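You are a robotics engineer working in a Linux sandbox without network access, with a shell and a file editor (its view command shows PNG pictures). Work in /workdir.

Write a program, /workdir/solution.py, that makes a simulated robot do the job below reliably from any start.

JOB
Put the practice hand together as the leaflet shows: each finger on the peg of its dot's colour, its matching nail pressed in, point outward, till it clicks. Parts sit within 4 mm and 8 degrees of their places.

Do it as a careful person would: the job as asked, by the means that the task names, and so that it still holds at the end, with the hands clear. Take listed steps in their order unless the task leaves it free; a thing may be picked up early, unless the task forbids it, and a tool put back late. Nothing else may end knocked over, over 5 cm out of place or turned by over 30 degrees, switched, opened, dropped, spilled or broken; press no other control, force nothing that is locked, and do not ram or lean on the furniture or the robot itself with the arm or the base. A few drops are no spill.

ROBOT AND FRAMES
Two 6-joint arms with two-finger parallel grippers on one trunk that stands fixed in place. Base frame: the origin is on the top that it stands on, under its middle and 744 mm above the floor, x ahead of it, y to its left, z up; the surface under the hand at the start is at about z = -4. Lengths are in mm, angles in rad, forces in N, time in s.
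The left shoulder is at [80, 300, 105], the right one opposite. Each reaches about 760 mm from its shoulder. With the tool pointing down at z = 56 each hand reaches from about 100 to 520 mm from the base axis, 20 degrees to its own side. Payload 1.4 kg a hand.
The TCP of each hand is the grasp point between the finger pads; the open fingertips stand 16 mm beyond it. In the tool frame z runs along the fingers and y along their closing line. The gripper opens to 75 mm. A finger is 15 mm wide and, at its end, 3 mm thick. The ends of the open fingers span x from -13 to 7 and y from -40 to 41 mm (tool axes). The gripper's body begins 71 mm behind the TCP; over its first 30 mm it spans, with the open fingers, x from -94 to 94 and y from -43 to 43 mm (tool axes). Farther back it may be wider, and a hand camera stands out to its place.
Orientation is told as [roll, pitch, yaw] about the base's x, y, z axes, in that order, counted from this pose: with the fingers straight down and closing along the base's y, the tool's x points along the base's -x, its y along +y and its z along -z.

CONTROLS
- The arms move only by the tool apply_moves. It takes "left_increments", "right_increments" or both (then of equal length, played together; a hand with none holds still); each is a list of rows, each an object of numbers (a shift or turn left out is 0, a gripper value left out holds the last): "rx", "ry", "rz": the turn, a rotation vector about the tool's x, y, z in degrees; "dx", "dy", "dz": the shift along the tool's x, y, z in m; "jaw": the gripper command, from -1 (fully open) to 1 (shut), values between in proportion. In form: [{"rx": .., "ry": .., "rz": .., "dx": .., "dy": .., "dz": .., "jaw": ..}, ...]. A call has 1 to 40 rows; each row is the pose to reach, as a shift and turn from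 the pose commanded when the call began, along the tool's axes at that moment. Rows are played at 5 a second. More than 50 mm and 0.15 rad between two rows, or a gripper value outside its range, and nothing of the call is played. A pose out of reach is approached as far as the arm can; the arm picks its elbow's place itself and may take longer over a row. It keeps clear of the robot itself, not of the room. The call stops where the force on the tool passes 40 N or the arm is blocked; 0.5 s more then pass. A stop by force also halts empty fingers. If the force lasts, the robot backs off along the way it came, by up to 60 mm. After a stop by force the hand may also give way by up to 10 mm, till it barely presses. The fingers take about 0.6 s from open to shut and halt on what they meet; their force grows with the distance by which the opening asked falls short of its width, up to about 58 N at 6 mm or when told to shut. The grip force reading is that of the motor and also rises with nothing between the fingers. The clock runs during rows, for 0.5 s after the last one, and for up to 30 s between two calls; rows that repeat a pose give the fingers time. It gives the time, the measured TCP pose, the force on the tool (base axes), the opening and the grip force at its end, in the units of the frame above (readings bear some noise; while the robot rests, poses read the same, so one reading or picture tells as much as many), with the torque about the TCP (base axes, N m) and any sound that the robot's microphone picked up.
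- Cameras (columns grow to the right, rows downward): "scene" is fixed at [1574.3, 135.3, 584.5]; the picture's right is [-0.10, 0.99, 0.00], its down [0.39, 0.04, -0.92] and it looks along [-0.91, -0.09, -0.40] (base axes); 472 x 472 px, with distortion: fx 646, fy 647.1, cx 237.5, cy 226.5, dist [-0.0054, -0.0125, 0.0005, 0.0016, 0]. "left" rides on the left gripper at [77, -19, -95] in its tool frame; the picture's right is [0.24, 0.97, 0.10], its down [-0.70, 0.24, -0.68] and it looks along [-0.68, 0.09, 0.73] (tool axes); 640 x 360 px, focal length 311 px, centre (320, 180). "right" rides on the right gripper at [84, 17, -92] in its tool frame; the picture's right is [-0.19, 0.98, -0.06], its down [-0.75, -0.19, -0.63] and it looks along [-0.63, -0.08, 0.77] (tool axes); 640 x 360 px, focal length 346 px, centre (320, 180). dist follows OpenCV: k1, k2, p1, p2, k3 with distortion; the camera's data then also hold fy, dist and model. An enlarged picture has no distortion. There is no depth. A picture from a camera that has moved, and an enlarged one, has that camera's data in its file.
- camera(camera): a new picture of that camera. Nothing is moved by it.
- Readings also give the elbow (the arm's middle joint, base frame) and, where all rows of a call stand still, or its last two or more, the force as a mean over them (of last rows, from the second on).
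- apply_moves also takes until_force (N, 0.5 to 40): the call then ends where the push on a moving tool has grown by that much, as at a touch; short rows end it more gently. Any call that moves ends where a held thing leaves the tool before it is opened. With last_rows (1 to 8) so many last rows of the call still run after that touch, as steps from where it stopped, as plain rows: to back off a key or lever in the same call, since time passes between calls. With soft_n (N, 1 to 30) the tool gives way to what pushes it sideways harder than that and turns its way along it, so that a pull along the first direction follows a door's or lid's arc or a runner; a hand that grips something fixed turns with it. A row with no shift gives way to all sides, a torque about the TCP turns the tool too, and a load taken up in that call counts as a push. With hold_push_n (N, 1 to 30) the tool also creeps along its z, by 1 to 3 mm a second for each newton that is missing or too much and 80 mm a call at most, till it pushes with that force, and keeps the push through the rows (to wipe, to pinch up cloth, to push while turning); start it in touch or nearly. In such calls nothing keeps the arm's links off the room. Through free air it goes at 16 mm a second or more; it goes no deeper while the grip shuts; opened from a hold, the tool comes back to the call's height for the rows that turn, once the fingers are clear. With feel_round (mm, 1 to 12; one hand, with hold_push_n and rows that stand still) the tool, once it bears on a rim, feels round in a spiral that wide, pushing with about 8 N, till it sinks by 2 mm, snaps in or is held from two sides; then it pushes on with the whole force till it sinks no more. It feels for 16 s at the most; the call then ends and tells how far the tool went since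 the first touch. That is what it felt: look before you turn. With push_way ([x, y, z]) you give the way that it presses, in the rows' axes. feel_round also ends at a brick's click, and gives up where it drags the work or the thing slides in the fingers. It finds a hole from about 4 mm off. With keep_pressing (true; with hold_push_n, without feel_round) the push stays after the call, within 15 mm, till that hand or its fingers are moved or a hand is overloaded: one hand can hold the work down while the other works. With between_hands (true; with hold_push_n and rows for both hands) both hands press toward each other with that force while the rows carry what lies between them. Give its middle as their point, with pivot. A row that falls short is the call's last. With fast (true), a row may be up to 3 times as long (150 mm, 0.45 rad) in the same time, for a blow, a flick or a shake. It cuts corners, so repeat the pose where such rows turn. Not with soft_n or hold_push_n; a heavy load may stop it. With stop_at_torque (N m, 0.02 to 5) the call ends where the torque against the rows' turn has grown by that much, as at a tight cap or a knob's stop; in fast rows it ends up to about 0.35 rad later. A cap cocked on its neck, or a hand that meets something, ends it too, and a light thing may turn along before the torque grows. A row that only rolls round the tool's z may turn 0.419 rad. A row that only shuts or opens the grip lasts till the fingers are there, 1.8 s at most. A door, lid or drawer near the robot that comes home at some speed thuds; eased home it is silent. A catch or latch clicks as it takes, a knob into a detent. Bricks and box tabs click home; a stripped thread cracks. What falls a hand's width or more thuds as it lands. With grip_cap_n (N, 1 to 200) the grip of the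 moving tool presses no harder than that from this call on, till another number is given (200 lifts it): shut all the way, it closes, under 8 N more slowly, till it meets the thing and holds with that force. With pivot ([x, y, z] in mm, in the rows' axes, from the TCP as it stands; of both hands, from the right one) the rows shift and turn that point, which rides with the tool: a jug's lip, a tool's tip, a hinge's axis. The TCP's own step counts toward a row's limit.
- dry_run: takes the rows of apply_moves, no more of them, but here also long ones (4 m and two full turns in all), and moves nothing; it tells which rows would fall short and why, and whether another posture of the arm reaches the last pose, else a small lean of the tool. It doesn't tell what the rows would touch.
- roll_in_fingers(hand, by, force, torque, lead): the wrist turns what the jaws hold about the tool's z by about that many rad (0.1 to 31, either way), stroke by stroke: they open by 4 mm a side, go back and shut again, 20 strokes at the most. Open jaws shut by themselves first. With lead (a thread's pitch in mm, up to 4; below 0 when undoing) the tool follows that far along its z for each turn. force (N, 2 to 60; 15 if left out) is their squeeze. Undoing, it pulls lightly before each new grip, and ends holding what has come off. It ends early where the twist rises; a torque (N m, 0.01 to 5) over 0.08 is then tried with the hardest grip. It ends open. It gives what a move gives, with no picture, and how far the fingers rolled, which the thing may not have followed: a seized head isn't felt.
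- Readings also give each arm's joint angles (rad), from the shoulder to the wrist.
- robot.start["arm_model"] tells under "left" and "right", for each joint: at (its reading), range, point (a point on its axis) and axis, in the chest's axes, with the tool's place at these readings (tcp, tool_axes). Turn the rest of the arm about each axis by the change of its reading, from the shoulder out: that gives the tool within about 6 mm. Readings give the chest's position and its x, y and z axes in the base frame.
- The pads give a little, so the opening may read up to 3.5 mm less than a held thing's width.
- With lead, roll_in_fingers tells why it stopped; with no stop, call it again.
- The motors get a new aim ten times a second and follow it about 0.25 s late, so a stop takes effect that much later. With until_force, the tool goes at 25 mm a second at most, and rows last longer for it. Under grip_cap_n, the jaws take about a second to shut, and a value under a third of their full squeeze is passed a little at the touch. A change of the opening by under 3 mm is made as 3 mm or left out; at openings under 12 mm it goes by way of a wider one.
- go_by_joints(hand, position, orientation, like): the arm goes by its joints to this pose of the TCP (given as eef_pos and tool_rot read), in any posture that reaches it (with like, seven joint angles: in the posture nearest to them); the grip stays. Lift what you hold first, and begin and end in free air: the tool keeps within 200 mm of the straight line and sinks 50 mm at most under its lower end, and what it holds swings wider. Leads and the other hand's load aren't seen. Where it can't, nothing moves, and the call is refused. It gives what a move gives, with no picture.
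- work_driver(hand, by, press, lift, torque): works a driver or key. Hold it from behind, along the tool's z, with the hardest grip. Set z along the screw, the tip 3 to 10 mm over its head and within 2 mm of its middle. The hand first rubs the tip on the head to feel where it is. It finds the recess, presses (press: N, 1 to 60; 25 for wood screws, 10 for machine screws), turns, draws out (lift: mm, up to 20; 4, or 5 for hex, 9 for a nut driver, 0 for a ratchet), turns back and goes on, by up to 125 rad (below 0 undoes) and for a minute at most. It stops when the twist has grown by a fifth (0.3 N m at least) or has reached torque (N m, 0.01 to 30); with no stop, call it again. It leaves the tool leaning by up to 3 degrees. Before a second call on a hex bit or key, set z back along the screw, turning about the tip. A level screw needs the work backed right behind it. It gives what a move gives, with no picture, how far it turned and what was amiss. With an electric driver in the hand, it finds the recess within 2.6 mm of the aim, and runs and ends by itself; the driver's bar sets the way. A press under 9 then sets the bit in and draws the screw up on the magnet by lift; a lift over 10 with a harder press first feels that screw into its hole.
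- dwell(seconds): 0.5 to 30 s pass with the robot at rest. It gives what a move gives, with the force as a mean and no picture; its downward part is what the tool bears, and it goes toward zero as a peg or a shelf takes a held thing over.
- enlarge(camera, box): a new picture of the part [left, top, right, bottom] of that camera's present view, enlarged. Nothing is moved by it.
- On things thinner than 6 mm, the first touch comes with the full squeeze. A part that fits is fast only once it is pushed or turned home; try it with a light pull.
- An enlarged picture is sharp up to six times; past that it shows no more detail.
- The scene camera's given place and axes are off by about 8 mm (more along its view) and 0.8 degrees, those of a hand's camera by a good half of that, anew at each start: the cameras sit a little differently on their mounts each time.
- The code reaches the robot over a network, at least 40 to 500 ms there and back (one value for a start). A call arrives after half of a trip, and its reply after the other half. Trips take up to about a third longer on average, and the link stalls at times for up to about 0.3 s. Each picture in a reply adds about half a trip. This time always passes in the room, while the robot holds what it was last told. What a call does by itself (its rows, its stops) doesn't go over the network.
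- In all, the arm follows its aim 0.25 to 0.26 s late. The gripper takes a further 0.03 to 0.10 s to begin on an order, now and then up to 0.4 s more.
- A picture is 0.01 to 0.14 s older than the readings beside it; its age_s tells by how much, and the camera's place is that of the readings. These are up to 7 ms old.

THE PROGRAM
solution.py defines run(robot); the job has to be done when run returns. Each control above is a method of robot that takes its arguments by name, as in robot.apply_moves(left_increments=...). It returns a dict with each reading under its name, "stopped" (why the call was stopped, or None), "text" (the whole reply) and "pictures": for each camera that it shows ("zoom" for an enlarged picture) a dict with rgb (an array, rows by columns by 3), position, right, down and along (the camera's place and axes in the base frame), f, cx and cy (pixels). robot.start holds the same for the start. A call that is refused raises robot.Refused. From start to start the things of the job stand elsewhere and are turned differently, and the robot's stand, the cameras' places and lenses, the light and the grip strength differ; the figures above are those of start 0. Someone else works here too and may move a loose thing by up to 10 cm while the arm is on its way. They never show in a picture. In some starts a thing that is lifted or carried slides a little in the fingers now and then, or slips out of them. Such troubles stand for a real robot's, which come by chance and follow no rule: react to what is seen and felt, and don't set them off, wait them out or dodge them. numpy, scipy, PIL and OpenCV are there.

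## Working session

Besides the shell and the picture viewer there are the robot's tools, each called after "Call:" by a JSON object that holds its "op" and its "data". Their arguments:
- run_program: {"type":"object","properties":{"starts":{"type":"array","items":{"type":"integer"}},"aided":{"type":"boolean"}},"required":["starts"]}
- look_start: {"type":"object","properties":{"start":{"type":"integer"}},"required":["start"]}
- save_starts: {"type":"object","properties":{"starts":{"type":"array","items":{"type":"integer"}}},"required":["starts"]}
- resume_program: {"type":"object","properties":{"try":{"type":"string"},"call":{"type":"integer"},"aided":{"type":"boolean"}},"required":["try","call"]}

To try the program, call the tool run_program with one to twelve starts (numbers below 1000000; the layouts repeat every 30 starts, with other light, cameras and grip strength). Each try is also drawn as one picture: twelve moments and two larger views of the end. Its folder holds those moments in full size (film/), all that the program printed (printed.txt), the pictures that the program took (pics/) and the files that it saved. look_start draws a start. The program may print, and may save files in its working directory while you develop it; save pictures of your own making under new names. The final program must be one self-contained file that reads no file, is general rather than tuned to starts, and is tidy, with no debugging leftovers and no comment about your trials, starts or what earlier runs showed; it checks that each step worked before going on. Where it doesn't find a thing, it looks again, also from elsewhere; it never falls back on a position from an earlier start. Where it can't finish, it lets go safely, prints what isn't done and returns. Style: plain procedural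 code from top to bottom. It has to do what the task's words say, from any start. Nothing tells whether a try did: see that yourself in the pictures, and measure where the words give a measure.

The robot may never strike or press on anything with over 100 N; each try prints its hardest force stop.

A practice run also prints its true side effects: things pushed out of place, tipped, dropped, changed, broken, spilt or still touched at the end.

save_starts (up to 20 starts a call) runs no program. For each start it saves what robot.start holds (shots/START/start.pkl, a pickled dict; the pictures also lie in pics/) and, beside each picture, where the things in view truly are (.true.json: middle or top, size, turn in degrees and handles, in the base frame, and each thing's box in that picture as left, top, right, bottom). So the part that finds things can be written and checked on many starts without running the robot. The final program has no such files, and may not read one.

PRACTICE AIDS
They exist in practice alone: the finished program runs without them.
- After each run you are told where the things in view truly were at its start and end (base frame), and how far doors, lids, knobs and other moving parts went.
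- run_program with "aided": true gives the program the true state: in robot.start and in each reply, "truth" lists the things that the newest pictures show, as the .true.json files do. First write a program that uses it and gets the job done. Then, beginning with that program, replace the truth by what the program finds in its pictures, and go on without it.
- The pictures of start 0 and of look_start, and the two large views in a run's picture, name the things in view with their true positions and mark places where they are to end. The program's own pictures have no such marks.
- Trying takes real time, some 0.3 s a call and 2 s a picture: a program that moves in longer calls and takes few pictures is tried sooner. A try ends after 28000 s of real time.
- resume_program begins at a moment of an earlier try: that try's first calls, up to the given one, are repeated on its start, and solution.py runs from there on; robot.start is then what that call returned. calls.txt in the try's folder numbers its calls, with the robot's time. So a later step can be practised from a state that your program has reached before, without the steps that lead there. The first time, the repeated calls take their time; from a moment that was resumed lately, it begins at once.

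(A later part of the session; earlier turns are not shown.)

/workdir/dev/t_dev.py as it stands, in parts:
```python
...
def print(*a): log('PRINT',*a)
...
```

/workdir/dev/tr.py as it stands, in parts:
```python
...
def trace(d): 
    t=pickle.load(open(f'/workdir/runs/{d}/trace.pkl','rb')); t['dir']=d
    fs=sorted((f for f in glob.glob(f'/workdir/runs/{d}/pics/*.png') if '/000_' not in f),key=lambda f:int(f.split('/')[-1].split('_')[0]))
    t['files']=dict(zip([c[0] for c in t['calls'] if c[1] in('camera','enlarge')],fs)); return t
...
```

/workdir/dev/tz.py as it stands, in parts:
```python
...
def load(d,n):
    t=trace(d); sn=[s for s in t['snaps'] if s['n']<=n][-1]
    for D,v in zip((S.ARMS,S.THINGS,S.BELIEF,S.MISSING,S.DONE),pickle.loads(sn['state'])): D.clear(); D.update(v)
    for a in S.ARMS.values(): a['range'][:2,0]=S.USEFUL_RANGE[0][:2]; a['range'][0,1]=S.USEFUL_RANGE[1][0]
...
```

View /workdir/runs/028_start153/film.png

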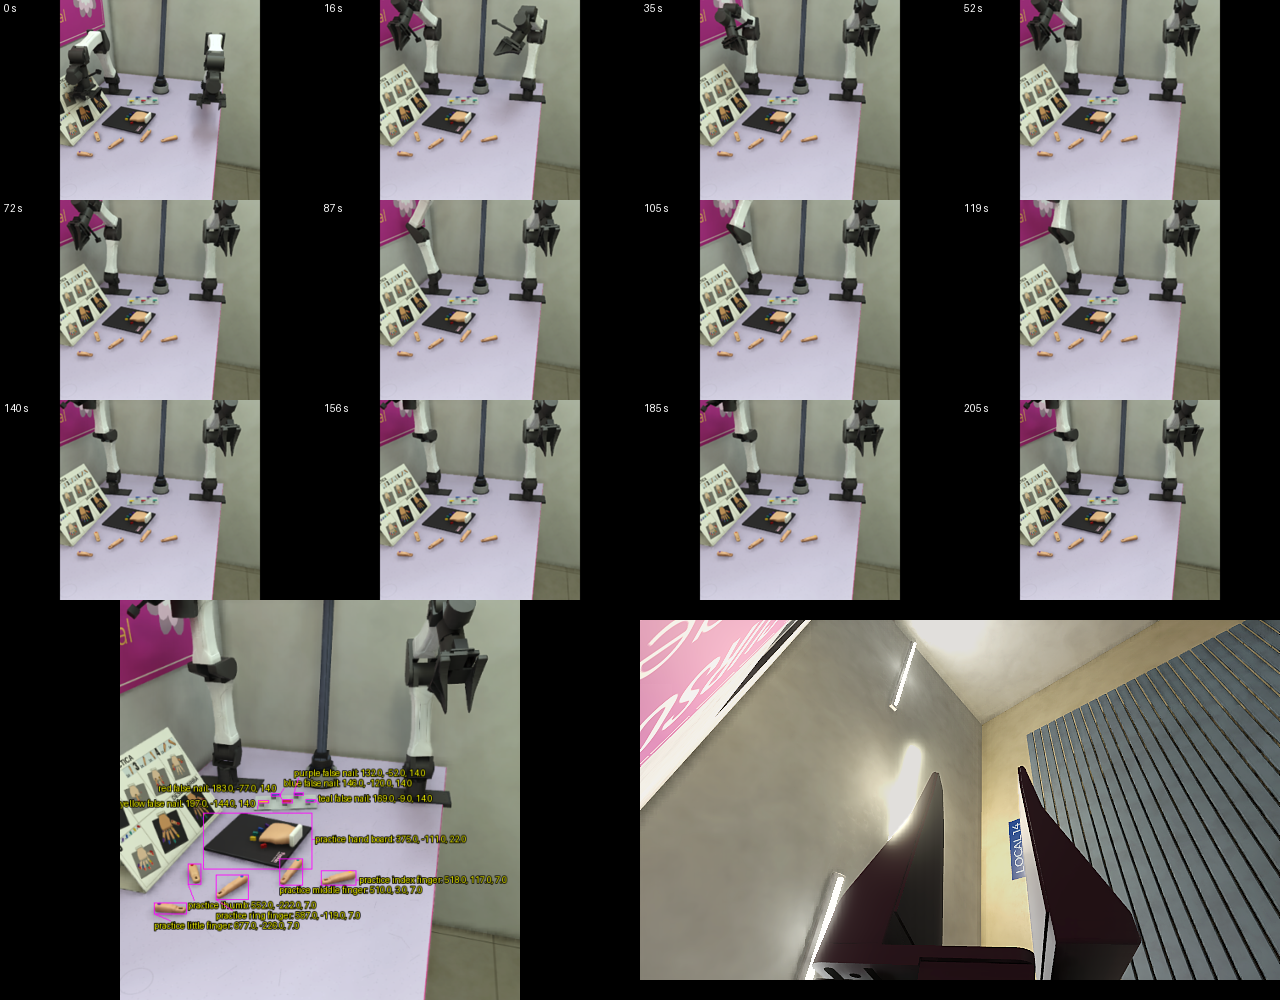

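```bash
cd /workdir; cat dev/core/30_arm.py dev/core/50_room.py dev/core/55_move.py
```

```text
# ---------------------------------------------------------------- the arms
# A posture is: azimuth, shoulder (from upright), elbow, wrist pitch, wrist side, roll.

USEFUL_RANGE = [-2.3, -0.58, 0.2, -2, -1.4, -3], [2.3, 2, 3, 2, 1.4, 3]  # elbow bent, hand over the table


def read_tool(reply, hand):
    rotation = Rotation.from_euler('xyz', reply[hand + '_tool_rot']).as_matrix()
    return pose(rotation, reply[hand + '_eef_pos']) @ DOWN


def describe_arm(start, hand):
    model = start['arm_model'][hand]
    lift = np.array([0, 0, start['chest position'][2]])
    point, axis = np.array(model['point']) + lift, np.array(model['axis'])
    tool = pose(np.array(model['tool_axes']).T, np.array(model['tcp']) + lift)
    wrist = point[6] + axis[6] * ((point[5] - point[6]) @ axis[6])
    arm = dict(foot=np.r_[point[0, :2], point[1, 2]], out=np.linalg.norm(point[1, :2] - point[0, :2]),
               lengths=np.linalg.norm([point[3] - point[1], point[4] - point[3], wrist - point[4]], axis=1),
               wrist=moved(np.linalg.inv(tool), wrist))
    used = [0, 1, 3, 4, 5, 6]
    sense = np.sign([axis[0, 2], 1, 1, 1, axis[5] @ np.cross(wrist - point[4], axis[4]), -axis[6] @ tool[:3, 2]])
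    room = np.array(model['range'])[used] - np.array(model['at'])[used, None]
    arm['range'] = np.clip(np.sort(posture(arm, tool)[:, None] + sense[:, None] * room).T, *USEFUL_RANGE).T
    picture = start['pictures'][hand]
    axes = Rotation.from_matrix(np.c_[picture['right'], picture['down'], picture['along']]).as_matrix()
    arm['mount'] = np.linalg.inv(read_tool(start, hand)) @ pose(axes, picture['position'])
    return dict(arm, lens=lens_of(picture))


def posture(arm, tool, stretch=False):
    """The posture in which the arm reads this tool pose. If it is too far: None, or the arm stretched."""
    wrist = moved(tool, arm['wrist']) - arm['foot']
    azimuth = np.arctan2(wrist[1], wrist[0])
    flat = at(yaw=-azimuth)[:3, :3]
    (r, _, z), (x, _, along) = flat @ wrist, (flat @ tool[:3, :3]).T
    upper, fore, neck = arm['lengths']
    side, slope = np.arcsin(np.clip(along[1], -1, 1)), np.pi - np.arctan2(along[0], -along[2])
    r, z = r - arm['out'] - neck * np.sin(slope), z - neck * np.cos(slope)
    span = np.hypot(r, z)
    if stretch:
        span = np.clip(span, abs(upper - fore) + 0.01, upper + fore - 0.01)
    if not abs(upper - fore) < span < upper + fore:
        return None
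    shoulder = np.arctan2(r, z) - np.arccos((upper ** 2 + span ** 2 - fore ** 2) / (2 * upper * span))
    elbow = np.pi - np.arccos((upper ** 2 + fore ** 2 - span ** 2) / (2 * upper * fore))
    x = x @ (turn(1, slope) @ turn(0, -side))[:3, :3]
    return np.array([azimuth, shoulder, elbow, slope - shoulder - elbow, side, np.arctan2(-x[1], x[0])])


def skeleton(arm, q):
    """The tool pose of a posture, and a point on each joint's axis with that axis."""
    T = at(*arm['foot'], q[0])
    points, axes = [T[:3, 3]], [T[:3, 2]]
    T = T @ at(arm['out'])
    for angle, length in zip(q[1:4], arm['lengths']):
        points.append(T[:3, 3])
        axes.append(T[:3, 1])
        T = T @ twist([length * np.sin(angle), 0, length * np.cos(angle), 0, angle, 0])
    T = T @ turn(0, -q[4])
    tool = T @ at(yaw=-q[5]) @ at(*-arm['wrist'])
    return tool, np.array(points + [T[:3, 3]] * 2), np.array(axes + [-T[:3, 0], -T[:3, 2]])


def weight_torque(points, axes, place):
    """The torque on each joint, in N m, of one newton that pulls down at a place."""
    lever = place - points
    return (lever[:, 0] * axes[:, 1] - lever[:, 1] * axes[:, 0]) / 1000


def true_skeleton(hand, q, x=None):
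    """Where the arm truly is when it reads this posture."""
    arm, error = ARMS[hand], unknowns(hand, x)
    tool, points, axes = skeleton(arm, q)
    loads = ((1, 10, (points[1] + points[2]) / 2), (2, 10, (points[2] + points[3]) / 2),
             (3, 4, points[4]), (5, 8, moved(tool, (-35, 0, -100))))
    torque = sum(n * weight_torque(points, axes, place) * (np.arange(6) <= joint) for joint, n, place in loads)
    tool, points, axes = skeleton(arm, q + error[JOINTS] + np.repeat(FLEX + error[SAG], 3) * torque)
    stand = at(*arm['foot']) @ twist(error[BASE]) @ at(*-arm['foot'])
    return stand @ tool @ twist(error[WOBBLE]), moved(stand, points), axes


def within_range(arm, q, spare):
    return q is not None and (q > arm['range'][:, 0] + spare).all() and (q < arm['range'][:, 1] - spare).all()


def reach(hand, tool, spare=0.04):
    """The posture that truly puts the tool at a pose, or None if the joints cannot take it."""
    arm, guess = ARMS[hand], tool
    if np.linalg.norm(moved(tool, arm['wrist']) - arm['foot']) > arm['out'] + arm['lengths'].sum() + 25:
        return None
    for _ in range(3):
        q = posture(arm, guess, stretch=True)
        if not within_range(arm, q, -0.25):
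            return None
        guess = tool @ np.linalg.inv(true_skeleton(hand, q)[0]) @ guess
    q = posture(arm, guess)
    return q if within_range(arm, q, spare) else None


# ---------------------------------------------------------------- what is believed

# An arm's unknown errors: joint zeros, stand, sag, camera bracket, and what is left in one posture.
JOINTS, BASE, SAG, LENS, WOBBLE = slice(0, 6), slice(6, 12), slice(12, 14), slice(14, 20), slice(20, 26)
FLEX = np.array([0.001, 0.014])  # rad per N m, of the large joints and of the wrist
WOBBLE_SPREAD = [.4, .4, .3, .002, .002, .0025]
ARM_SPREAD = ([.01, .012, .012, .045, .03, .04] + [10, 6, 8, .005, .017, .004] + [.0004, .003]
              + [4.5, 4.5, 6, .004, .004, .004] + WOBBLE_SPREAD)
PARTS = [colour + kind for kind in (' finger', ' nail') for colour in COLOURS]
NAMES = ['board', 'holder', 'leaflet'] + PARTS
SHAPES = {name: shape_of(name) for name in NAMES}


def begin_belief():
    spreads = {'left': ARM_SPREAD, 'right': ARM_SPREAD, 'size': [.05, .05], **{name: [0] * 6 for name in NAMES}}
    ends = np.cumsum([len(s) for s in spreads.values()])
    BELIEF['slot'] = {key: np.arange(end - len(s), end) for (key, s), end in zip(spreads.items(), ends)}
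    BELIEF['x'] = np.zeros(ends[-1])
    BELIEF['cov'] = np.diag(np.concatenate(list(spreads.values())) ** 2)
    BELIEF.update(floor=TALLEST, table=[], unseen=np.ones(len(SPOTS)))
    for record in (THINGS, DONE, TRIED, SOUNDS):
        record.clear()
    MISSING.update(dict.fromkeys(NAMES, 0))


def unknowns(key, x=None):
    return (BELIEF['x'] if x is None else x)[BELIEF['slot'][key]]


def size_of(name, x=None):
    """The kit has one size, the leaflet another."""
    return 1 + unknowns('size', x)[int(name == 'leaflet')]


def restart(slot, spread):
    BELIEF['x'][slot] = BELIEF['cov'][slot] = BELIEF['cov'][:, slot] = 0
    BELIEF['cov'][slot, slot] = np.square(spread)


def put(name, parent, local, spread):
    """Believe that a thing has this pose on the table (parent None), on a thing or in a hand."""
    THINGS[name] = dict(parent=parent, local=local)
    restart(BELIEF['slot'][name], 0)
    loosen(name, spread)


def loosen(name, spread):
    """Allow for shifts and turns of a thing: in the axes of the tool that holds it, or across, along and up."""
    slot, parent, local = BELIEF['slot'][name], THINGS[name]['parent'], THINGS[name]['local']
    axes = np.kron(np.eye(2), (local if parent in HANDS else at(yaw=-heading(local)) @ local)[:3, :3])
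    BELIEF['cov'][np.ix_(slot, slot)] += axes.T * np.square(spread) @ axes


def local_pose(name, x=None):
    return THINGS[name]['local'] @ twist(unknowns(name, x))


def place_of(name, x=None):
    """The map from the shape of a hand or a thing to the world: its pose, with the kit's size."""
    if name in HANDS:
        return true_skeleton(name, ARMS[name]['q'], x)[0]
    parent = THINGS[name]['parent']
    T = place_of(parent, x) @ local_pose(name, x) if parent else local_pose(name, x)
    return T if parent in NAMES else T @ scaled(size_of(name, x))


def carriers(name):
    """The thing itself and all that carries it."""
    return [name] + carriers(THINGS[name]['parent']) if name in THINGS else [name] if name else []


def riders(name):
    """The thing itself and all that it carries."""
    return [other for other in THINGS if name in carriers(other)]


# ---------------------------------------------------------------- keeping clear

TALLEST = 285  # till the leaflet is found, the hands stay above this height
GRIPPER = np.array([(x, y, -85, 16) for x in (-80, -55, -30, -5) for y in (-30, 0, 30)]
                   + [(-44, 0, -120, 38), (-44, 0, -165, 42)])  # balls: x, y, z, radius
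ROUGH_HAND = np.vstack([GRIPPER, (0, 0, -25, 50), (70, 0, -100, 45)])


def jaw_points(opening):
    """Points on both faces of both jaws, closest together at the tips."""
    cuts = jaw_cuts(opening)
    share = np.interp(np.linspace(0, 1, 15) ** 1.7 * 82, JAW_TIP - cuts[0, :, 0, 2], range(len(JAW)))
    low, part = share.astype(int), (share % 1)[:, None, None]
    cuts = cuts[:, low] * (1 - part) + cuts[:, low + 1] * part
    return np.linspace(cuts[:, :, ::2], cuts[:, :, 1::2], 7).reshape(-1, 3)


@functools.lru_cache(None)
def corners_of(name):
    return np.vstack([piece['corners'] for piece in SHAPES[name][1]])


@functools.lru_cache(None)
def skin_of(name):
    return np.unique(np.vstack([piece['corners'] for piece in SHAPES[name][0]]), axis=0)


def seat_pose(name):
    parent, local = seat_of(name)
    return rigid(place_of(parent) @ local)


def middle_of(name):
    return (corners_of(name).min(0) + corners_of(name).max(0)) / 2


def held_by(hand):
    return next((name for name in THINGS if THINGS[name]['parent'] == hand), None)


def hand_balls(hand, opening):
    """Balls that fill a hand, in the tool frame."""
    points, stalk = jaw_points(opening), np.linspace(ARMS[hand]['mount'][:3, 3], (-10, 0, -135), 5)
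    heels = [(-85, side * (opening / 2 + 15), -62, 20) for side in (-1, 1)]
    return np.vstack([np.c_[points, np.maximum(-0.2 * points[:, 2] - 1, 0)], np.c_[stalk, [19] * 5], heels, GRIPPER])


def present_balls(hand):
    """Balls that fill a hand as it is now, and the part that it holds."""
    name, balls = held_by(hand), hand_balls(hand, ARMS[hand]['opening'])
    if name is None:
        return balls
    skin = moved(local_pose(name), skin_of(name) * size_of(name))
    return np.vstack([balls, np.c_[skin, np.zeros(len(skin))]])


def placed(T, balls):
    return np.c_[moved(T, balls[:, :3]), balls[:, 3]]


def apart(balls, others):
    return (cdist(balls[:, :3], others[:, :3]) - balls[:, 3:] - others[:, 3]).min()


def arm_balls(hand, q, balls, first=2):
    """The balls of a hand and of its arm from a joint outward, in the world."""
    tool, points, _ = true_skeleton(hand, q)
    links = np.linspace(points[first:4], points[first + 1:5], 6)[2:].reshape(-1, 3)
    return np.vstack([placed(tool, balls), (*points[2], 50), np.c_[links, [45] * len(links)]])


def surroundings(hand, without=(), parked=True):
    """What a hand has to keep clear of: the faces of convex pieces, and the other arm's balls."""
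    fixed = [block((50, 50, 0), (42, 42, 75)), block((29, 29, 0), (29, 29, 1000))]
    for arm in ARMS.values():
        foot = arm['foot'] * [1, 1, 0]
        fixed += [block((42, 105, 0), (42, 105, 30)) + foot, block((50, 50, 0), (50, 50, 150)) + foot]
    if 'leaflet' in THINGS:  # it stands with its back to a wall
        fixed.append(moved(place_of('leaflet') @ at(0, 285), block((1000, 200, 0), (1000, 200, 1000))))
    faces = [solid(corners, 'black')['faces'] for corners in fixed]
    for name in THINGS:
        if name not in without and carriers(name)[-1] not in HANDS:
            T = place_of(name)
            faces += [piece['faces'] @ np.linalg.inv(T) * np.linalg.norm(T[:3, 0]) for piece in SHAPES[name][1]]
    other = other_hand(hand)
    balls = arm_balls(other, ARMS[other]['rest' if parked else 'q'], ROUGH_HAND, 1)
    starts = np.cumsum([0] + [len(piece) for piece in faces[:-1]])
    return dict(faces=np.vstack(faces), starts=starts, balls=balls, floor=BELIEF['floor'])


def gap(room, balls):
    """The least distance from some balls to the surroundings."""
    heights = room['faces'][:, :3] @ balls[:, :3].T + room['faces'][:, 3:]
    gaps = np.vstack([np.maximum.reduceat(heights, room['starts']), balls[:, 2] - room['floor']])
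    return min((gaps - balls[:, 3]).min(), apart(room['balls'], balls) - 25)


def clearance(hand, q, room, balls):
    return gap(room, arm_balls(hand, q, balls))


def beyond_work(balls):
    """How far some balls stand out of the part of the table that the robot and the things take up."""
    taken = [arm['foot'][:2] + (x, y) for arm in ARMS.values() for x in (-40, 400) for y in (-40, 40)]
    sides = ConvexHull(taken + BELIEF['table']).equations
    return (balls[:, :2] @ sides[:, :2].T + sides[:, 2] + balls[:, 3:]).max()


def between(hand, a, b, length=34.0, angle=0.125):
    """Postures from a to b, so close that the tool goes no more than a length and an angle."""
    tools = [skeleton(ARMS[hand], q)[0] for q in np.linspace(a, b, 9)]
    count = 8 * np.max([how_far(A, B) / (length, angle) for A, B in zip(tools, tools[1:])])
    return list(np.linspace(a, b, int(count) + 2)[1:])


def route(hand, goal):
    """The corners of a free way through the joints to a posture."""
    arm, room, balls = ARMS[hand], surroundings(hand, parked=False), present_balls(hand)
    ends = [arm['q'], goal]
    tools = [true_skeleton(hand, q)[0] for q in ends]
    gaps = [clearance(hand, q, room, balls) for q in ends]
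    ways = [[]]
    for lift in (25, 60, 110):
        over = [reach(hand, at(z=lift) @ tool) for tool in tools]
        ways += [way for way in (over[:1], over[1:], over) if all(q is not None for q in way)]
    for lift in (0.2, 0.45, 0.8):
        over = [np.maximum(q - [0, lift, 0, 0, 0, 0], arm['range'][:, 0] + 0.05) for q in ends]
        ways += [over[:1], over[1:], over]
    ways += [[np.r_[q[0], arm['rest'][1:4], q[4:]] for q in ends], [arm['rest']]]
    for spread in np.linspace(0.15, 0.7, 400):
        near = np.linspace(*ends, 5)[[1, 3]] + CHANCE.normal(0, spread, (2, 6))
        ways.append(list(np.clip(near, arm['range'][:, 0] + 0.05, arm['range'][:, 1] - 0.05)))
    for wanted in (20, 8):
        for way in ways:
            corners = [ends[0]] + way + [goal]
            steps = (q for a, b in zip(corners, corners[1:]) for q in between(hand, a, b, 14, 0.1))
            if all(clearance(hand, q, room, balls) >= min(wanted, *(
                    g - 1 + 1.5 * wanted * abs(q - end).max() for g, end in zip(gaps, ends))) for q in steps):
                return corners[1:]
    raise RuntimeError('no free way for the %s hand' % hand)


def best_posture(hand, costs, *arguments):
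    """Search at random for the posture whose costs add up to the least. Gives it and that sum."""
    low, high = (ARMS[hand]['range'] + [0.08, -0.08]).T
    best, least = ARMS[hand]['q'], np.inf
    for spread in np.r_[np.zeros(1500), np.geomspace(0.5, 0.02, 1500)]:
        q = np.clip(CHANCE.normal(best, spread), low, high) if spread else CHANCE.uniform(low, high)
        for total in itertools.accumulate(costs(hand, q, *arguments)):
            if total >= least:
                break
        else:
            best, least = q, total
    return best, least
# ---------------------------------------------------------------- moving

STIFFNESS = np.array([80.0, 80, 80, 10, 10, 10])  # N m per rad of each joint
LAG = np.array([0, 0.004, 0.005, -0.0055, 0, 0])  # rad by which each joint mostly rests short
EMPTY = 1.0  # shut jaws that read less hold nothing


def listen(reply):
    SOUNDS.extend(re.findall('snap|pop', str(reply.get('heard'))))
    return reply


def note(reply):
    for hand, arm in ARMS.items():
        arm.update(q=posture(arm, read_tool(reply, hand), stretch=True), opening=reply[hand + '_grip_width'])
    return listen(reply)


def take_command(robot, hand):
    """Rows count from the arm's command. Where the robot may have changed that, make it the present pose."""
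    arm = ARMS[hand]
    tool, command = (skeleton(arm, arm[key])[0] @ DOWN for key in ('q', 'command'))
    if arm['halted'] or (how_far(command, tool) > (9, 0.022)).any():
        arm.update(command=arm['q'], halted=False)
        note(robot.go_by_joints(hand=hand, position=tool[:3, 3].tolist(),
                                orientation=Rotation.from_matrix(tool[:3, :3]).as_euler('xyz').tolist()))


def play(robot, hand, postures, opening=None, **options):
    """Command one posture after the other, and the jaws' opening. Gives the last reply."""
    arm = ARMS[hand]
    for first in range(0, len(postures), 24):
        back, rows = np.linalg.inv(skeleton(arm, arm['command'])[0]), []
        for q in postures[first:first + 24]:
            d = untwist(back @ skeleton(arm, q)[0])
            rows.append(dict(zip(('dx', 'dy', 'dz', 'rx', 'ry', 'rz'), np.r_[d[:3] / 1000, np.degrees(d[3:])].tolist())))
            if opening is not None:
                rows[-1]['jaw'] = float(1 - 2 * opening / 75)
        reply = note(robot.apply_moves(**{hand + '_increments': rows}, **options))
        arm['command'] = q
        if reply['stopped'] or opening is None and 'out of reach' in reply['text']:
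            arm.update(command=arm['q'], halted=True)
            raise RuntimeError('the %s arm stopped: %s' % (hand, reply['stopped'] or 'out of reach'))
    return reply


def go(robot, hand, goal):
    """Go to a posture by a free way."""
    postures = [ARMS[hand]['command']]
    for corner in route(hand, goal):
        postures += between(hand, postures[-1], corner) + [corner]
    play(robot, hand, postures[1:])


def park(robot, hand):
    if abs(ARMS[hand]['q'] - ARMS[hand]['rest']).max() > 0.1:
        go(robot, hand, ARMS[hand]['rest'])


def travel(robot, hand, goal):
    park(robot, other_hand(hand))
    go(robot, hand, goal)


def set_jaws(robot, hand, opening, **options):
    return play(robot, hand, [ARMS[hand]['command']] * 2, opening, **options)


def read_arms(start):
    for hand, outward in zip(HANDS, (0.2, -0.2)):
        rest = np.array([outward, -0.25, 0.95, 1.55, 0, 0])
        ARMS[hand] = describe_arm(start, hand)
        ARMS[hand].update(rest=rest, command=rest, lag=LAG, way_out=None, halted=False, sightings=0)
    note(start)


def raise_arms(robot):
    """Let each camera see its own jaws, and raise its arm in an upright plane."""
    for hand, arm in ARMS.items():
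        measure(take_view(robot, hand), [hand])
        set_jaws(robot, hand, 18)
        high = np.r_[arm['q'][0], arm['rest'][1:]]
        play(robot, hand, between(hand, arm['command'], high) + between(hand, high, arm['rest']))
```

```bash
cd /workdir; cat dev/core/70_look.py; cat dev/t_rec.py; python3 - <<'E'
import pickle,numpy as np
np.set_printoptions(precision=2,suppress=True,linewidth=200)
t=pickle.load(open('runs/028_start153/trace.pkl','rb'))
print(type(t), len(t))
print(t[80] if isinstance(t,list) else t.keys())
E
```

```text
# ---------------------------------------------------------------- looking

SPOTS = np.array([(x, y, 0.0) for x in range(-20, 821, 40) for y in range(-640, 641, 40)])  # all within reach


def close_view(robot, hand, places):
    """A view from where the hand is, sharpest around some places."""
    view = take_view(robot, hand)
    enlarge_on(robot, view, places, 12)
    return view


def outline_of(name):
    return moved(place_of(name), corners_of(name))


def nearest_hand(place):
    return min(HANDS, key=lambda hand: np.linalg.norm(ARMS[hand]['foot'] - place))


def overlooked(view, camera):
    """How likely a thing at each spot is to be overlooked in a view from this camera pose."""
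    seen = (SPOTS - camera[:3, 3]) @ camera[:3, :3]
    hidden = kinds_at(view, pixels(view['pictures'][0], seen)[None])[0] == HIDDEN
    return np.where(hidden, 1, np.minimum(0.35 + (np.linalg.norm(seen, axis=1) / 1000) ** 4, 1))


def left_to_see(near, radius):
    """Each spot's share of what is left to see in the neighbourhood of a place."""
    weights = BELIEF['unseen'] / (1 + (np.linalg.norm(SPOTS - near, axis=1) / radius) ** 6)
    return weights / weights.sum()


def lookout(near):
    """The spot at which to look next. It counts as partly seen from now on, even if it cannot be seen."""
    around = cdist(SPOTS, SPOTS) < 150
    best = np.argmax(around @ left_to_see(near, 255))
    BELIEF['unseen'][around[best]] *= 0.9
    return SPOTS[best]


def view_costs(hand, q, target, distance, blank, weights, here, room, balls):
    camera = skeleton(ARMS[hand], q)[0] @ ARMS[hand]['mount']
    sight = target - camera[:3, 3]
    yield 8 * (1 - unit(sight) @ camera[:3, :3] @ [0, -0.14, 0.99]) + 2 * (1 + unit(sight)[2])
    yield 5 * np.log(np.linalg.norm(sight) / distance) ** 2 + (np.linalg.norm(camera[:3, 3] - here) < distance / 4)
    yield 0.05 * abs(q - ARMS[hand]['q']).max() + 0.1 * q[4] ** 2 + 2.5 * weights @ overlooked(blank, camera)
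    body, line = arm_balls(hand, q, balls), np.c_[np.linspace(camera[:3, 3], target, 20), np.zeros(20)]
    yield not BELIEF['floor'] and gap(room, line[:14]) < 5
    yield 0 if gap(room, body) > 25 and beyond_work(body) < 100 else np.inf


def vantage(hand, target, distance):
    """A new posture from which the hand's camera looks past the jaws and down at a place as well as it can."""
    blank = dict(hand=hand, pictures=[ARMS[hand]['lens']])
    blank['kinds'] = blot_out(blank, np.zeros(ARMS[hand]['lens']['size'][::-1], np.uint8), [hand], KIND, 7)
    weights, here = left_to_see(target, distance / 3), (place_of(hand) @ ARMS[hand]['mount'])[:3, 3]
    return best_posture(hand, view_costs, target, distance, blank, weights, here,
                        surroundings(hand), present_balls(hand))[0]


def look_around(robot, hand, target, distance, names):
    """Look at a place from a new side. Gives the names of the things that were seen."""
    if not held_by(hand) and ARMS[hand]['opening'] < 70 and not BELIEF['floor']:
        set_jaws(robot, hand, 75)
    travel(robot, hand, vantage(hand, np.array(target, float), distance))
    view, seen = overview(robot, hand), []
    BELIEF['unseen'] *= overlooked(view, camera_pose(view))
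    for name in names:
        if carriers(name)[-1] in HANDS:
            continue
        least = 0.85 if name == 'holder' else None  # its long sides also fit where it is shifted along them
        if (name not in MISSING and doubt_of(view, name) < 12 and measure(view, [name], least)
                or (name in MISSING or name not in DONE) and find(view, name)):
            seen.append(name)
            ARMS[hand]['sightings'] += 1
            if MISSING.pop(name, None) is not None:
                front = corners_of(name)[:, 1] < (0 if name == 'leaflet' else np.inf)
                BELIEF['table'] += list(outline_of(name)[front, :2])
    return seen


def survey(robot):
    """Find the things from high above, then let each arm take its bearings on the board."""
    wanted = NAMES[:-len(COLOURS)]
    for hand in sorted(HANDS * 2) * 4:
        complete = all(name in THINGS for name in wanted)
        if ARMS[hand]['sightings'] < 4 or not complete:
            target = place_of('board')[:3, 3] if complete else lookout((360, ARMS[hand]['foot'][1] / 3, 0))
            attempt(robot, look_around, hand, target, 520, wanted)
    if 'board' not in THINGS:
        raise RuntimeError('the board is nowhere to be seen')
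    BELIEF['floor'] = 0
    for hand, distance in itertools.product(HANDS[::-1], (340, 260)):
        BELIEF['unseen'][:] = 1
        attempt(robot, look_around, hand, place_of('board')[:3, 3], distance, wanted)


def miss(name, why='the %s is not where it was'):
    MISSING.setdefault(name, 0)
    raise RuntimeError(why % name)


def look_for(robot, name):
    """Look once more for a missing thing: first where it was believed, then ever farther around that."""
    count, clues = MISSING[name], [name] + ['holder'] * name.endswith('nail') + ['board']
    last = next(place_of(other)[:3, 3] for other in clues if other in THINGS)
    if count == 0:
        BELIEF['unseen'][:] = 1
    if count == 3 and 'holder' in clues:
        MISSING.setdefault('holder', 0)
    MISSING[name] += 1
    target = last if count < 3 else lookout(last)
    hand = nearest_hand(CHANCE.normal(target, 100 * min(count, 2)))
    names = sorted(NAMES, key=lambda other: other in PARTS and other in MISSING)
    look_around(robot, hand, target, (260, 340, 220, 400)[count % 4], names)
import pickle, time, traceback
_REC=dict(n=0,truth={},calls=[],snaps=[],clock=0)
_LOG=open('log.txt','w')
np.set_printoptions(precision=2,suppress=True,linewidth=220)
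import builtins
def log(*a): builtins.print('%4d %6.1f'%(_REC['n'],_REC['clock']),*a,file=_LOG,flush=True)
class _Rec:
    def __init__(s,r):
        s.r=r; s.start=r.start; s.Refused=r.Refused
        for t in r.start.get('truth',[]): _REC['truth'][t['name']]=dict(t,n=0)
    def __getattr__(s,k):
        def call(**kw):
            if _REC['n']>_REC.get('limit',1700): raise KeyError('dev limit')
            _REC['n']+=1; r=getattr(s.r,k)(**kw); _REC['clock']=r.get('clock',_REC['clock'])
            for t in r.get('truth') or []: _REC['truth'][t['name']]=dict(t,n=_REC['n'])
            for c,p in r.get('pictures',{}).items(): p['file']='%03d_%s.png'%(_REC['n'],c)
            _REC['calls'].append((_REC['n'],k,kw,{a:b for a,b in r.items() if a!='pictures'}))
            extra=[l for l in r['text'].split('\n') if k in('apply_moves','dwell','go_by_joints') and l.strip() and not l.startswith(('left','right','clock','chest','head','stops so'))]
            if extra or r['stopped']: log('TEXT',extra,r['stopped'])
            return r
        return call
_develop,_sharpen,_measure,_find,_fit,_play=develop,sharpen,measure,find,fit,play
def develop(p): return dict(_develop(p),file=p.get('file'))
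def _strip(ps): return [{k:v for k,v in p.items() if k!='rgb'} for p in ps]
def sharpen(v): v['tiles']=_strip(v['pictures']); return _sharpen(v)
def _snap(kind,v,args):
    _REC['snaps'].append(dict(n=_REC['n'],kind=kind,args=args,truth=dict(_REC['truth']),state=pickle.dumps((ARMS,THINGS,BELIEF,MISSING,DONE)),
        view=dict(hand=v['hand'],pictures=v.get('tiles') or _strip(v['pictures']),big='tiles' in v)))
def d6(T): return untwist(T)*[1,1,1,57.3,57.3,57.3]
def fit(*a,**k):
    r=_fit(*a,**k); _REC['sh']={**_REC.get('sh',{}),**r[2]}; return r
def _sh(): return ' '.join('%s:%d'%(n[:2]+n.split()[-1][0],100*s) for n,s in _REC['sh'].items())
def measure(v,names,*a,**k):
    _snap('measure',v,(list(names),a,k)); _REC['sh']={}; n=list(names)[0]; C=camera_pose(v); P=local_pose(n) if n in THINGS else None
    r=_measure(v,names,*a,**k)
    if 'tiles' not in v or _REC['sh']: log('  measure',v['hand'][0],_sh(),'' if n in r else 'NOT '+n,'cam',d6(np.linalg.inv(C)@camera_pose(v))[:3].round(1),'' if P is None else d6(np.linalg.inv(P)@local_pose(n)).round(1))
    return r
def find(v,name,*a,**k):
    _snap('find',v,name); _REC['sh']={}; r=_find(v,name,*a,**k)
    if r or _REC['sh']: log('  find',v['hand'][0],name,r,_sh(),(THINGS[name]['parent'],d6(rigid(place_of(name))).round()) if r else '')
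    return r
def play(robot,hand,postures,*a,**k):
    try: return _play(robot,hand,postures,*a,**k)
    finally:
        if _REC['calls']: _REC['calls'][-1][3].update(hand=hand,cmd=postures[-1],q=ARMS[hand]['q'],tool=place_of(hand))
def _save():
    pickle.dump({k:_REC[k] for k in('calls','snaps')},open('trace.pkl','wb'))
<class 'dict'> 2
dict_keys(['calls', 'snaps'])
```

```bash
cd /workdir; python3 - <<'E'
import pickle,numpy as np
np.set_printoptions(precision=2,suppress=True,linewidth=200)
t=pickle.load(open('runs/028_start153/trace.pkl','rb'))
for n,k,kw,r in t['calls']:
    if 66<=n<=100 and k in('apply_moves','go_by_joints'):
        print(n,k[:5],r.get('hand'),len(kw.get('right_increments',[])),'cmd',r.get('cmd'),'q',r.get('q'),'J',np.array(r['right_joint angles']),np.array(r['right_eef_pos']),r['right_elbow'])
for n,k,kw,r in t['calls']:
    if n in (89,90): print(r['text'][:600]); 
E
```

```text
66 apply left 0 cmd [-0.2  -0.25  1.07  1.7   0.09  1.58] q [-0.2  -0.25  1.07  1.69  0.08  1.58] J [-0.19 -0.26  0.    1.2   1.3   1.59  0.01] [ 332.1 -355.6  368.2] [14.3, -290.9, 361.0]
77 apply left 0 cmd [ 0.2  -0.25  0.95  1.55  0.    0.  ] q [ 0.2  -0.25  0.95  1.56 -0.    0.  ] J [-0.19 -0.26  0.    1.2   1.3   1.59  0.01] [ 332.1 -355.6  368.2] [14.3, -290.9, 361.0]
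78 apply right 14 cmd [ 0.52 -0.23  1.08  1.7  -0.04 -1.92] q [ 0.52 -0.23  1.08  1.69 -0.04 -1.92] J [ 0.52 -0.23  0.    1.32  1.45  1.61  1.92] [ 302.4 -121.8  337.6] [26.1, -319.9, 362.1]
89 apply None 24 cmd None q None J [ 1.45 -0.23  0.    0.79 -0.48  2.46  0.78] [ 179.4 -227.4  800.9] [55.2, -340.9, 361.9]
90 apply right 13 cmd [ 1.91 -0.23  0.28 -1.22 -1.32 -0.2 ] q [-1.4  -0.22  0.34  0.57  1.09  2.76] J [ 1.74 -0.2   0.    0.59 -1.08  2.67  0.39] [ 209.  -339.1  767. ] [64.9, -331.0, 364.0]
91 go_by None 0 cmd None q None J [ 1.74 -0.2   0.    0.6  -1.1   2.67  0.36] [ 209.8 -339.6  764.9] [64.9, -331.0, 364.0]
92 apply right 24 cmd [-0.2  -0.25  0.95  1.55  0.    0.  ] q [-1.03 -0.29  0.46  0.73  0.77  2.03] J [ 2.1  -0.25  0.    0.72 -1.38  2.34  1.12] [ 211.4 -383.5  758.2] [83.2, -338.9, 360.8]
93 apply right 1 cmd [-1.03 -0.21  0.3   0.81  0.77  2.03] q [-1.03 -0.24  0.33  0.83  0.77  2.  ] J [ 2.1  -0.18  0.    0.6  -1.34  2.35  1.15] [ 209.4 -381.4  761.6] [73.9, -324.0, 365.0]
94 go_by None 0 cmd None q None J [ 2.13 -0.17  0.    0.61 -1.34  2.33  1.11] [ 206.2 -372.1  765. ] [72.9, -322.0, 365.0]
95 go_by None 0 cmd None q None J [ 2.12 -0.16  0.    0.58 -1.33  2.34  1.11] [ 205.7 -369.2  765.8] [70.8, -318.0, 366.1]
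96 apply right 24 cmd [-0.2  -0.25  0.95  1.55  0.    0.  ] q [-0.87 -0.3   0.39  0.8   0.66  1.8 ] J [ 2.26 -0.19  0.    0.69 -1.38  2.24  1.35] [ 202.2 -362.9  761.6] [78.9, -323.0, 364.1]
97 go_by None 0 cmd None q None J [ 2.26 -0.18  0.    0.69 -1.39  2.24  1.33] [ 197.6 -355.9  762.9] [78.0, -321.1, 364.9]
98 go_by None 0 cmd None q None J [ 2.28 -0.18  0.    0.69 -1.38  2.25  1.32] [ 196.4 -351.1  765.1] [77.0, -321.0, 365.0]
99 apply right 24 cmd [-0.17 -0.22  1.05  1.7   0.05 -1.83] q [-0.62 -0.29  0.38  0.79  0.61  1.44] J [ 2.51 -0.18  0.    0.67 -1.36  2.19  1.7 ] [ 217.4 -338.9  755.2] [83.0, -317.0, 365.0]
100 go_by None 0 cmd None q None J [ 2.55 -0.16  0.    0.64 -1.38  2.15  1.66] [ 212.1 -335.9  756.2] [77.9, -312.0, 365.9]
clock: 86.9
left_eef_pos: [330.1, 354.8, 366.5]
left_tool_rot: [-0.005, -0.881, 0.206]
left_wrist_force: [0.4, -0.4, -0.5]
left_wrist_torque: [-0.02, 0.04, 0.06]
left_grip_width: 18.0
left_gripper_force: 0.1
left_joint angles: [-0.201, -0.25, 0.0, 1.194, 1.316, 1.569, 0.003]
left_elbow: [16.1, 291.0, 361.1]
right_eef_pos: [179.4, -227.4, 800.9]
right_tool_rot: [2.374, 0.508, -1.163]
right_wrist_force: [0.3, -0.7, -3.9]
right_wrist_torque: [-0.1, -0.02, 0.04]
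right_grip_width: 18.0
right_gripper_force: 0.1
right_joint angles: [1.449, -0.232, 0.0, 0.794, -0.482, 2.459, 0.78]
right_elbow: [55.2, 
clock: 89.2
left_eef_pos: [330.1, 354.6, 366.4]
left_tool_rot: [-0.005, -0.881, 0.206]
left_wrist_force: [0.5, -0.2, -0.3]
left_wrist_torque: [0.02, -0.01, 0.0]
left_grip_width: 18.0
left_gripper_force: 0.0
left_joint angles: [-0.201, -0.25, 0.0, 1.194, 1.316, 1.571, 0.003]
left_elbow: [16.1, 291.0, 361.1]
right_eef_pos: [209.0, -339.1, 767.0]
right_tool_rot: [2.297, 1.004, -1.072]
right_wrist_force: [1.6, 0.3, 2.9]
right_wrist_torque: [0.07, 0.1, 0.01]
right_grip_width: 18.0
right_gripper_force: 0.1
right_joint angles: [1.742, -0.195, 0.0, 0.593, -1.08, 2.665, 0.387]
right_elbow: [64.9, -331.
```

```bash
cd /workdir; grep -n "best_posture\|clearance(" dev/core/*.py; cat > /tmp/rad.py <<'E'
import pickle,numpy as np,glob,sys
np.set_printoptions(precision=2,suppress=True,linewidth=200)
rows=[]
for b in sys.argv[1:]:
  for f in sorted(glob.glob('runs/%s_*/trace.pkl'%b)):
    try: t=pickle.load(open(f,'rb'))
    except Exception as e: continue
    A=pickle.loads(t['snaps'][0]['state'])[0]
    for n,k,kw,r in t['calls']:
        if r.get('cmd') is not None:
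            a=A[r['hand']]; q=r['cmd']
            rad=a['out']+a['lengths']@np.sin(np.cumsum(q[1:4])); h=a['foot'][2]+a['lengths']@np.cos(np.cumsum(q[1:4]))
            rows.append((rad,h,q[1:4].sum(),r['tool'][2,2],f.split('/')[1],n,q))
R=np.array([r[:4] for r in rows]); print(len(R)); print(np.percentile(R,[0,0.05,0.2,1,5,50,95,99,99.8,99.95,100],axis=0))
for r in sorted(rows,key=lambda r:r[0])[:12]: print(np.array(r[:4]),*r[4:])
print()
for r in sorted(rows,key=lambda r:-r[1])[:12]: print(np.array(r[:4]),*r[4:])
E
python3 /tmp/rad.py 024 025 026 027 028 | grep -v 028_start153
```

```text
dev/core/50_room.py:98:def clearance(hand, q, room, balls):
dev/core/50_room.py:121:    gaps = [clearance(hand, q, room, balls) for q in ends]
dev/core/50_room.py:137:            if all(clearance(hand, q, room, balls) >= min(wanted, *(
dev/core/50_room.py:143:def best_posture(hand, costs, *arguments):
dev/core/60_plan.py:62:    free = min(clearance(hand, q, room, balls), clearance(hand, high, room, balls) - 3)
dev/core/60_plan.py:170:    q, cost = best_posture(giver, meeting_costs, grip, catch, rooms)
dev/core/70_look.py:58:    return best_posture(hand, view_costs, target, distance, blank, weights, here,
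16376
[[-145.78   67.11   -1.26   -1.  ]
 [  57.94   77.08    0.82   -1.  ]
 [ 148.27   87.98    1.51   -1.  ]
 [ 164.26  124.18    2.19   -1.  ]
 [ 174.76  148.47    2.25   -1.  ]
 [ 371.03  205.33    3.09   -0.98]
 [ 508.79  507.16    3.3    -0.64]
 [ 557.15  507.4     3.52   -0.5 ]
 [ 577.51  507.46    3.63    0.1 ]
 [ 586.97  633.69    3.65    0.34]
 [ 603.81  660.12    3.7     0.51]]
[-145.78  629.67   -1.26    0.08] 025_start158 58 [ 1.71 -0.32  0.28 -1.22 -1.32 -0.65]
[-130.44  634.61   -1.23    0.1 ] 024_start117 45 [-1.8  -0.3   0.28 -1.22  1.32  0.7 ]
[-123.74  636.45   -1.22    0.08] 025_start153 57 [ 1.39 -0.28  0.28 -1.22 -1.32 -0.85]
[-119.45  637.55   -1.21    0.09] 027_start27 56 [ 1.85 -0.27  0.28 -1.22 -1.32 -0.54]
[-106.68  640.53   -1.19    0.1 ] 028_start162 117 [ 1.2  -0.25  0.28 -1.22 -1.32 -0.69]
[-69.65 648.06  -1.12   0.09] 028_start162 81 [ 2.21 -0.18  0.28 -1.22 -1.32 -0.2 ]
[139.93 397.46   2.73  -0.93] 025_start155 421 [-0.57 -0.5   1.54  1.7   0.09 -1.83]

[-69.65 648.06  -1.12   0.09] 028_start162 81 [ 2.21 -0.18  0.28 -1.22 -1.32 -0.2 ]
[-106.68  640.53   -1.19    0.1 ] 028_start162 117 [ 1.2  -0.25  0.28 -1.22 -1.32 -0.69]
[-119.45  637.55   -1.21    0.09] 027_start27 56 [ 1.85 -0.27  0.28 -1.22 -1.32 -0.54]
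[-123.74  636.45   -1.22    0.08] 025_start153 57 [ 1.39 -0.28  0.28 -1.22 -1.32 -0.85]
[-130.44  634.61   -1.23    0.1 ] 024_start117 45 [-1.8  -0.3   0.28 -1.22  1.32  0.7 ]
[-145.78  629.67   -1.26    0.08] 025_start158 58 [ 1.71 -0.32  0.28 -1.22 -1.32 -0.65]
```

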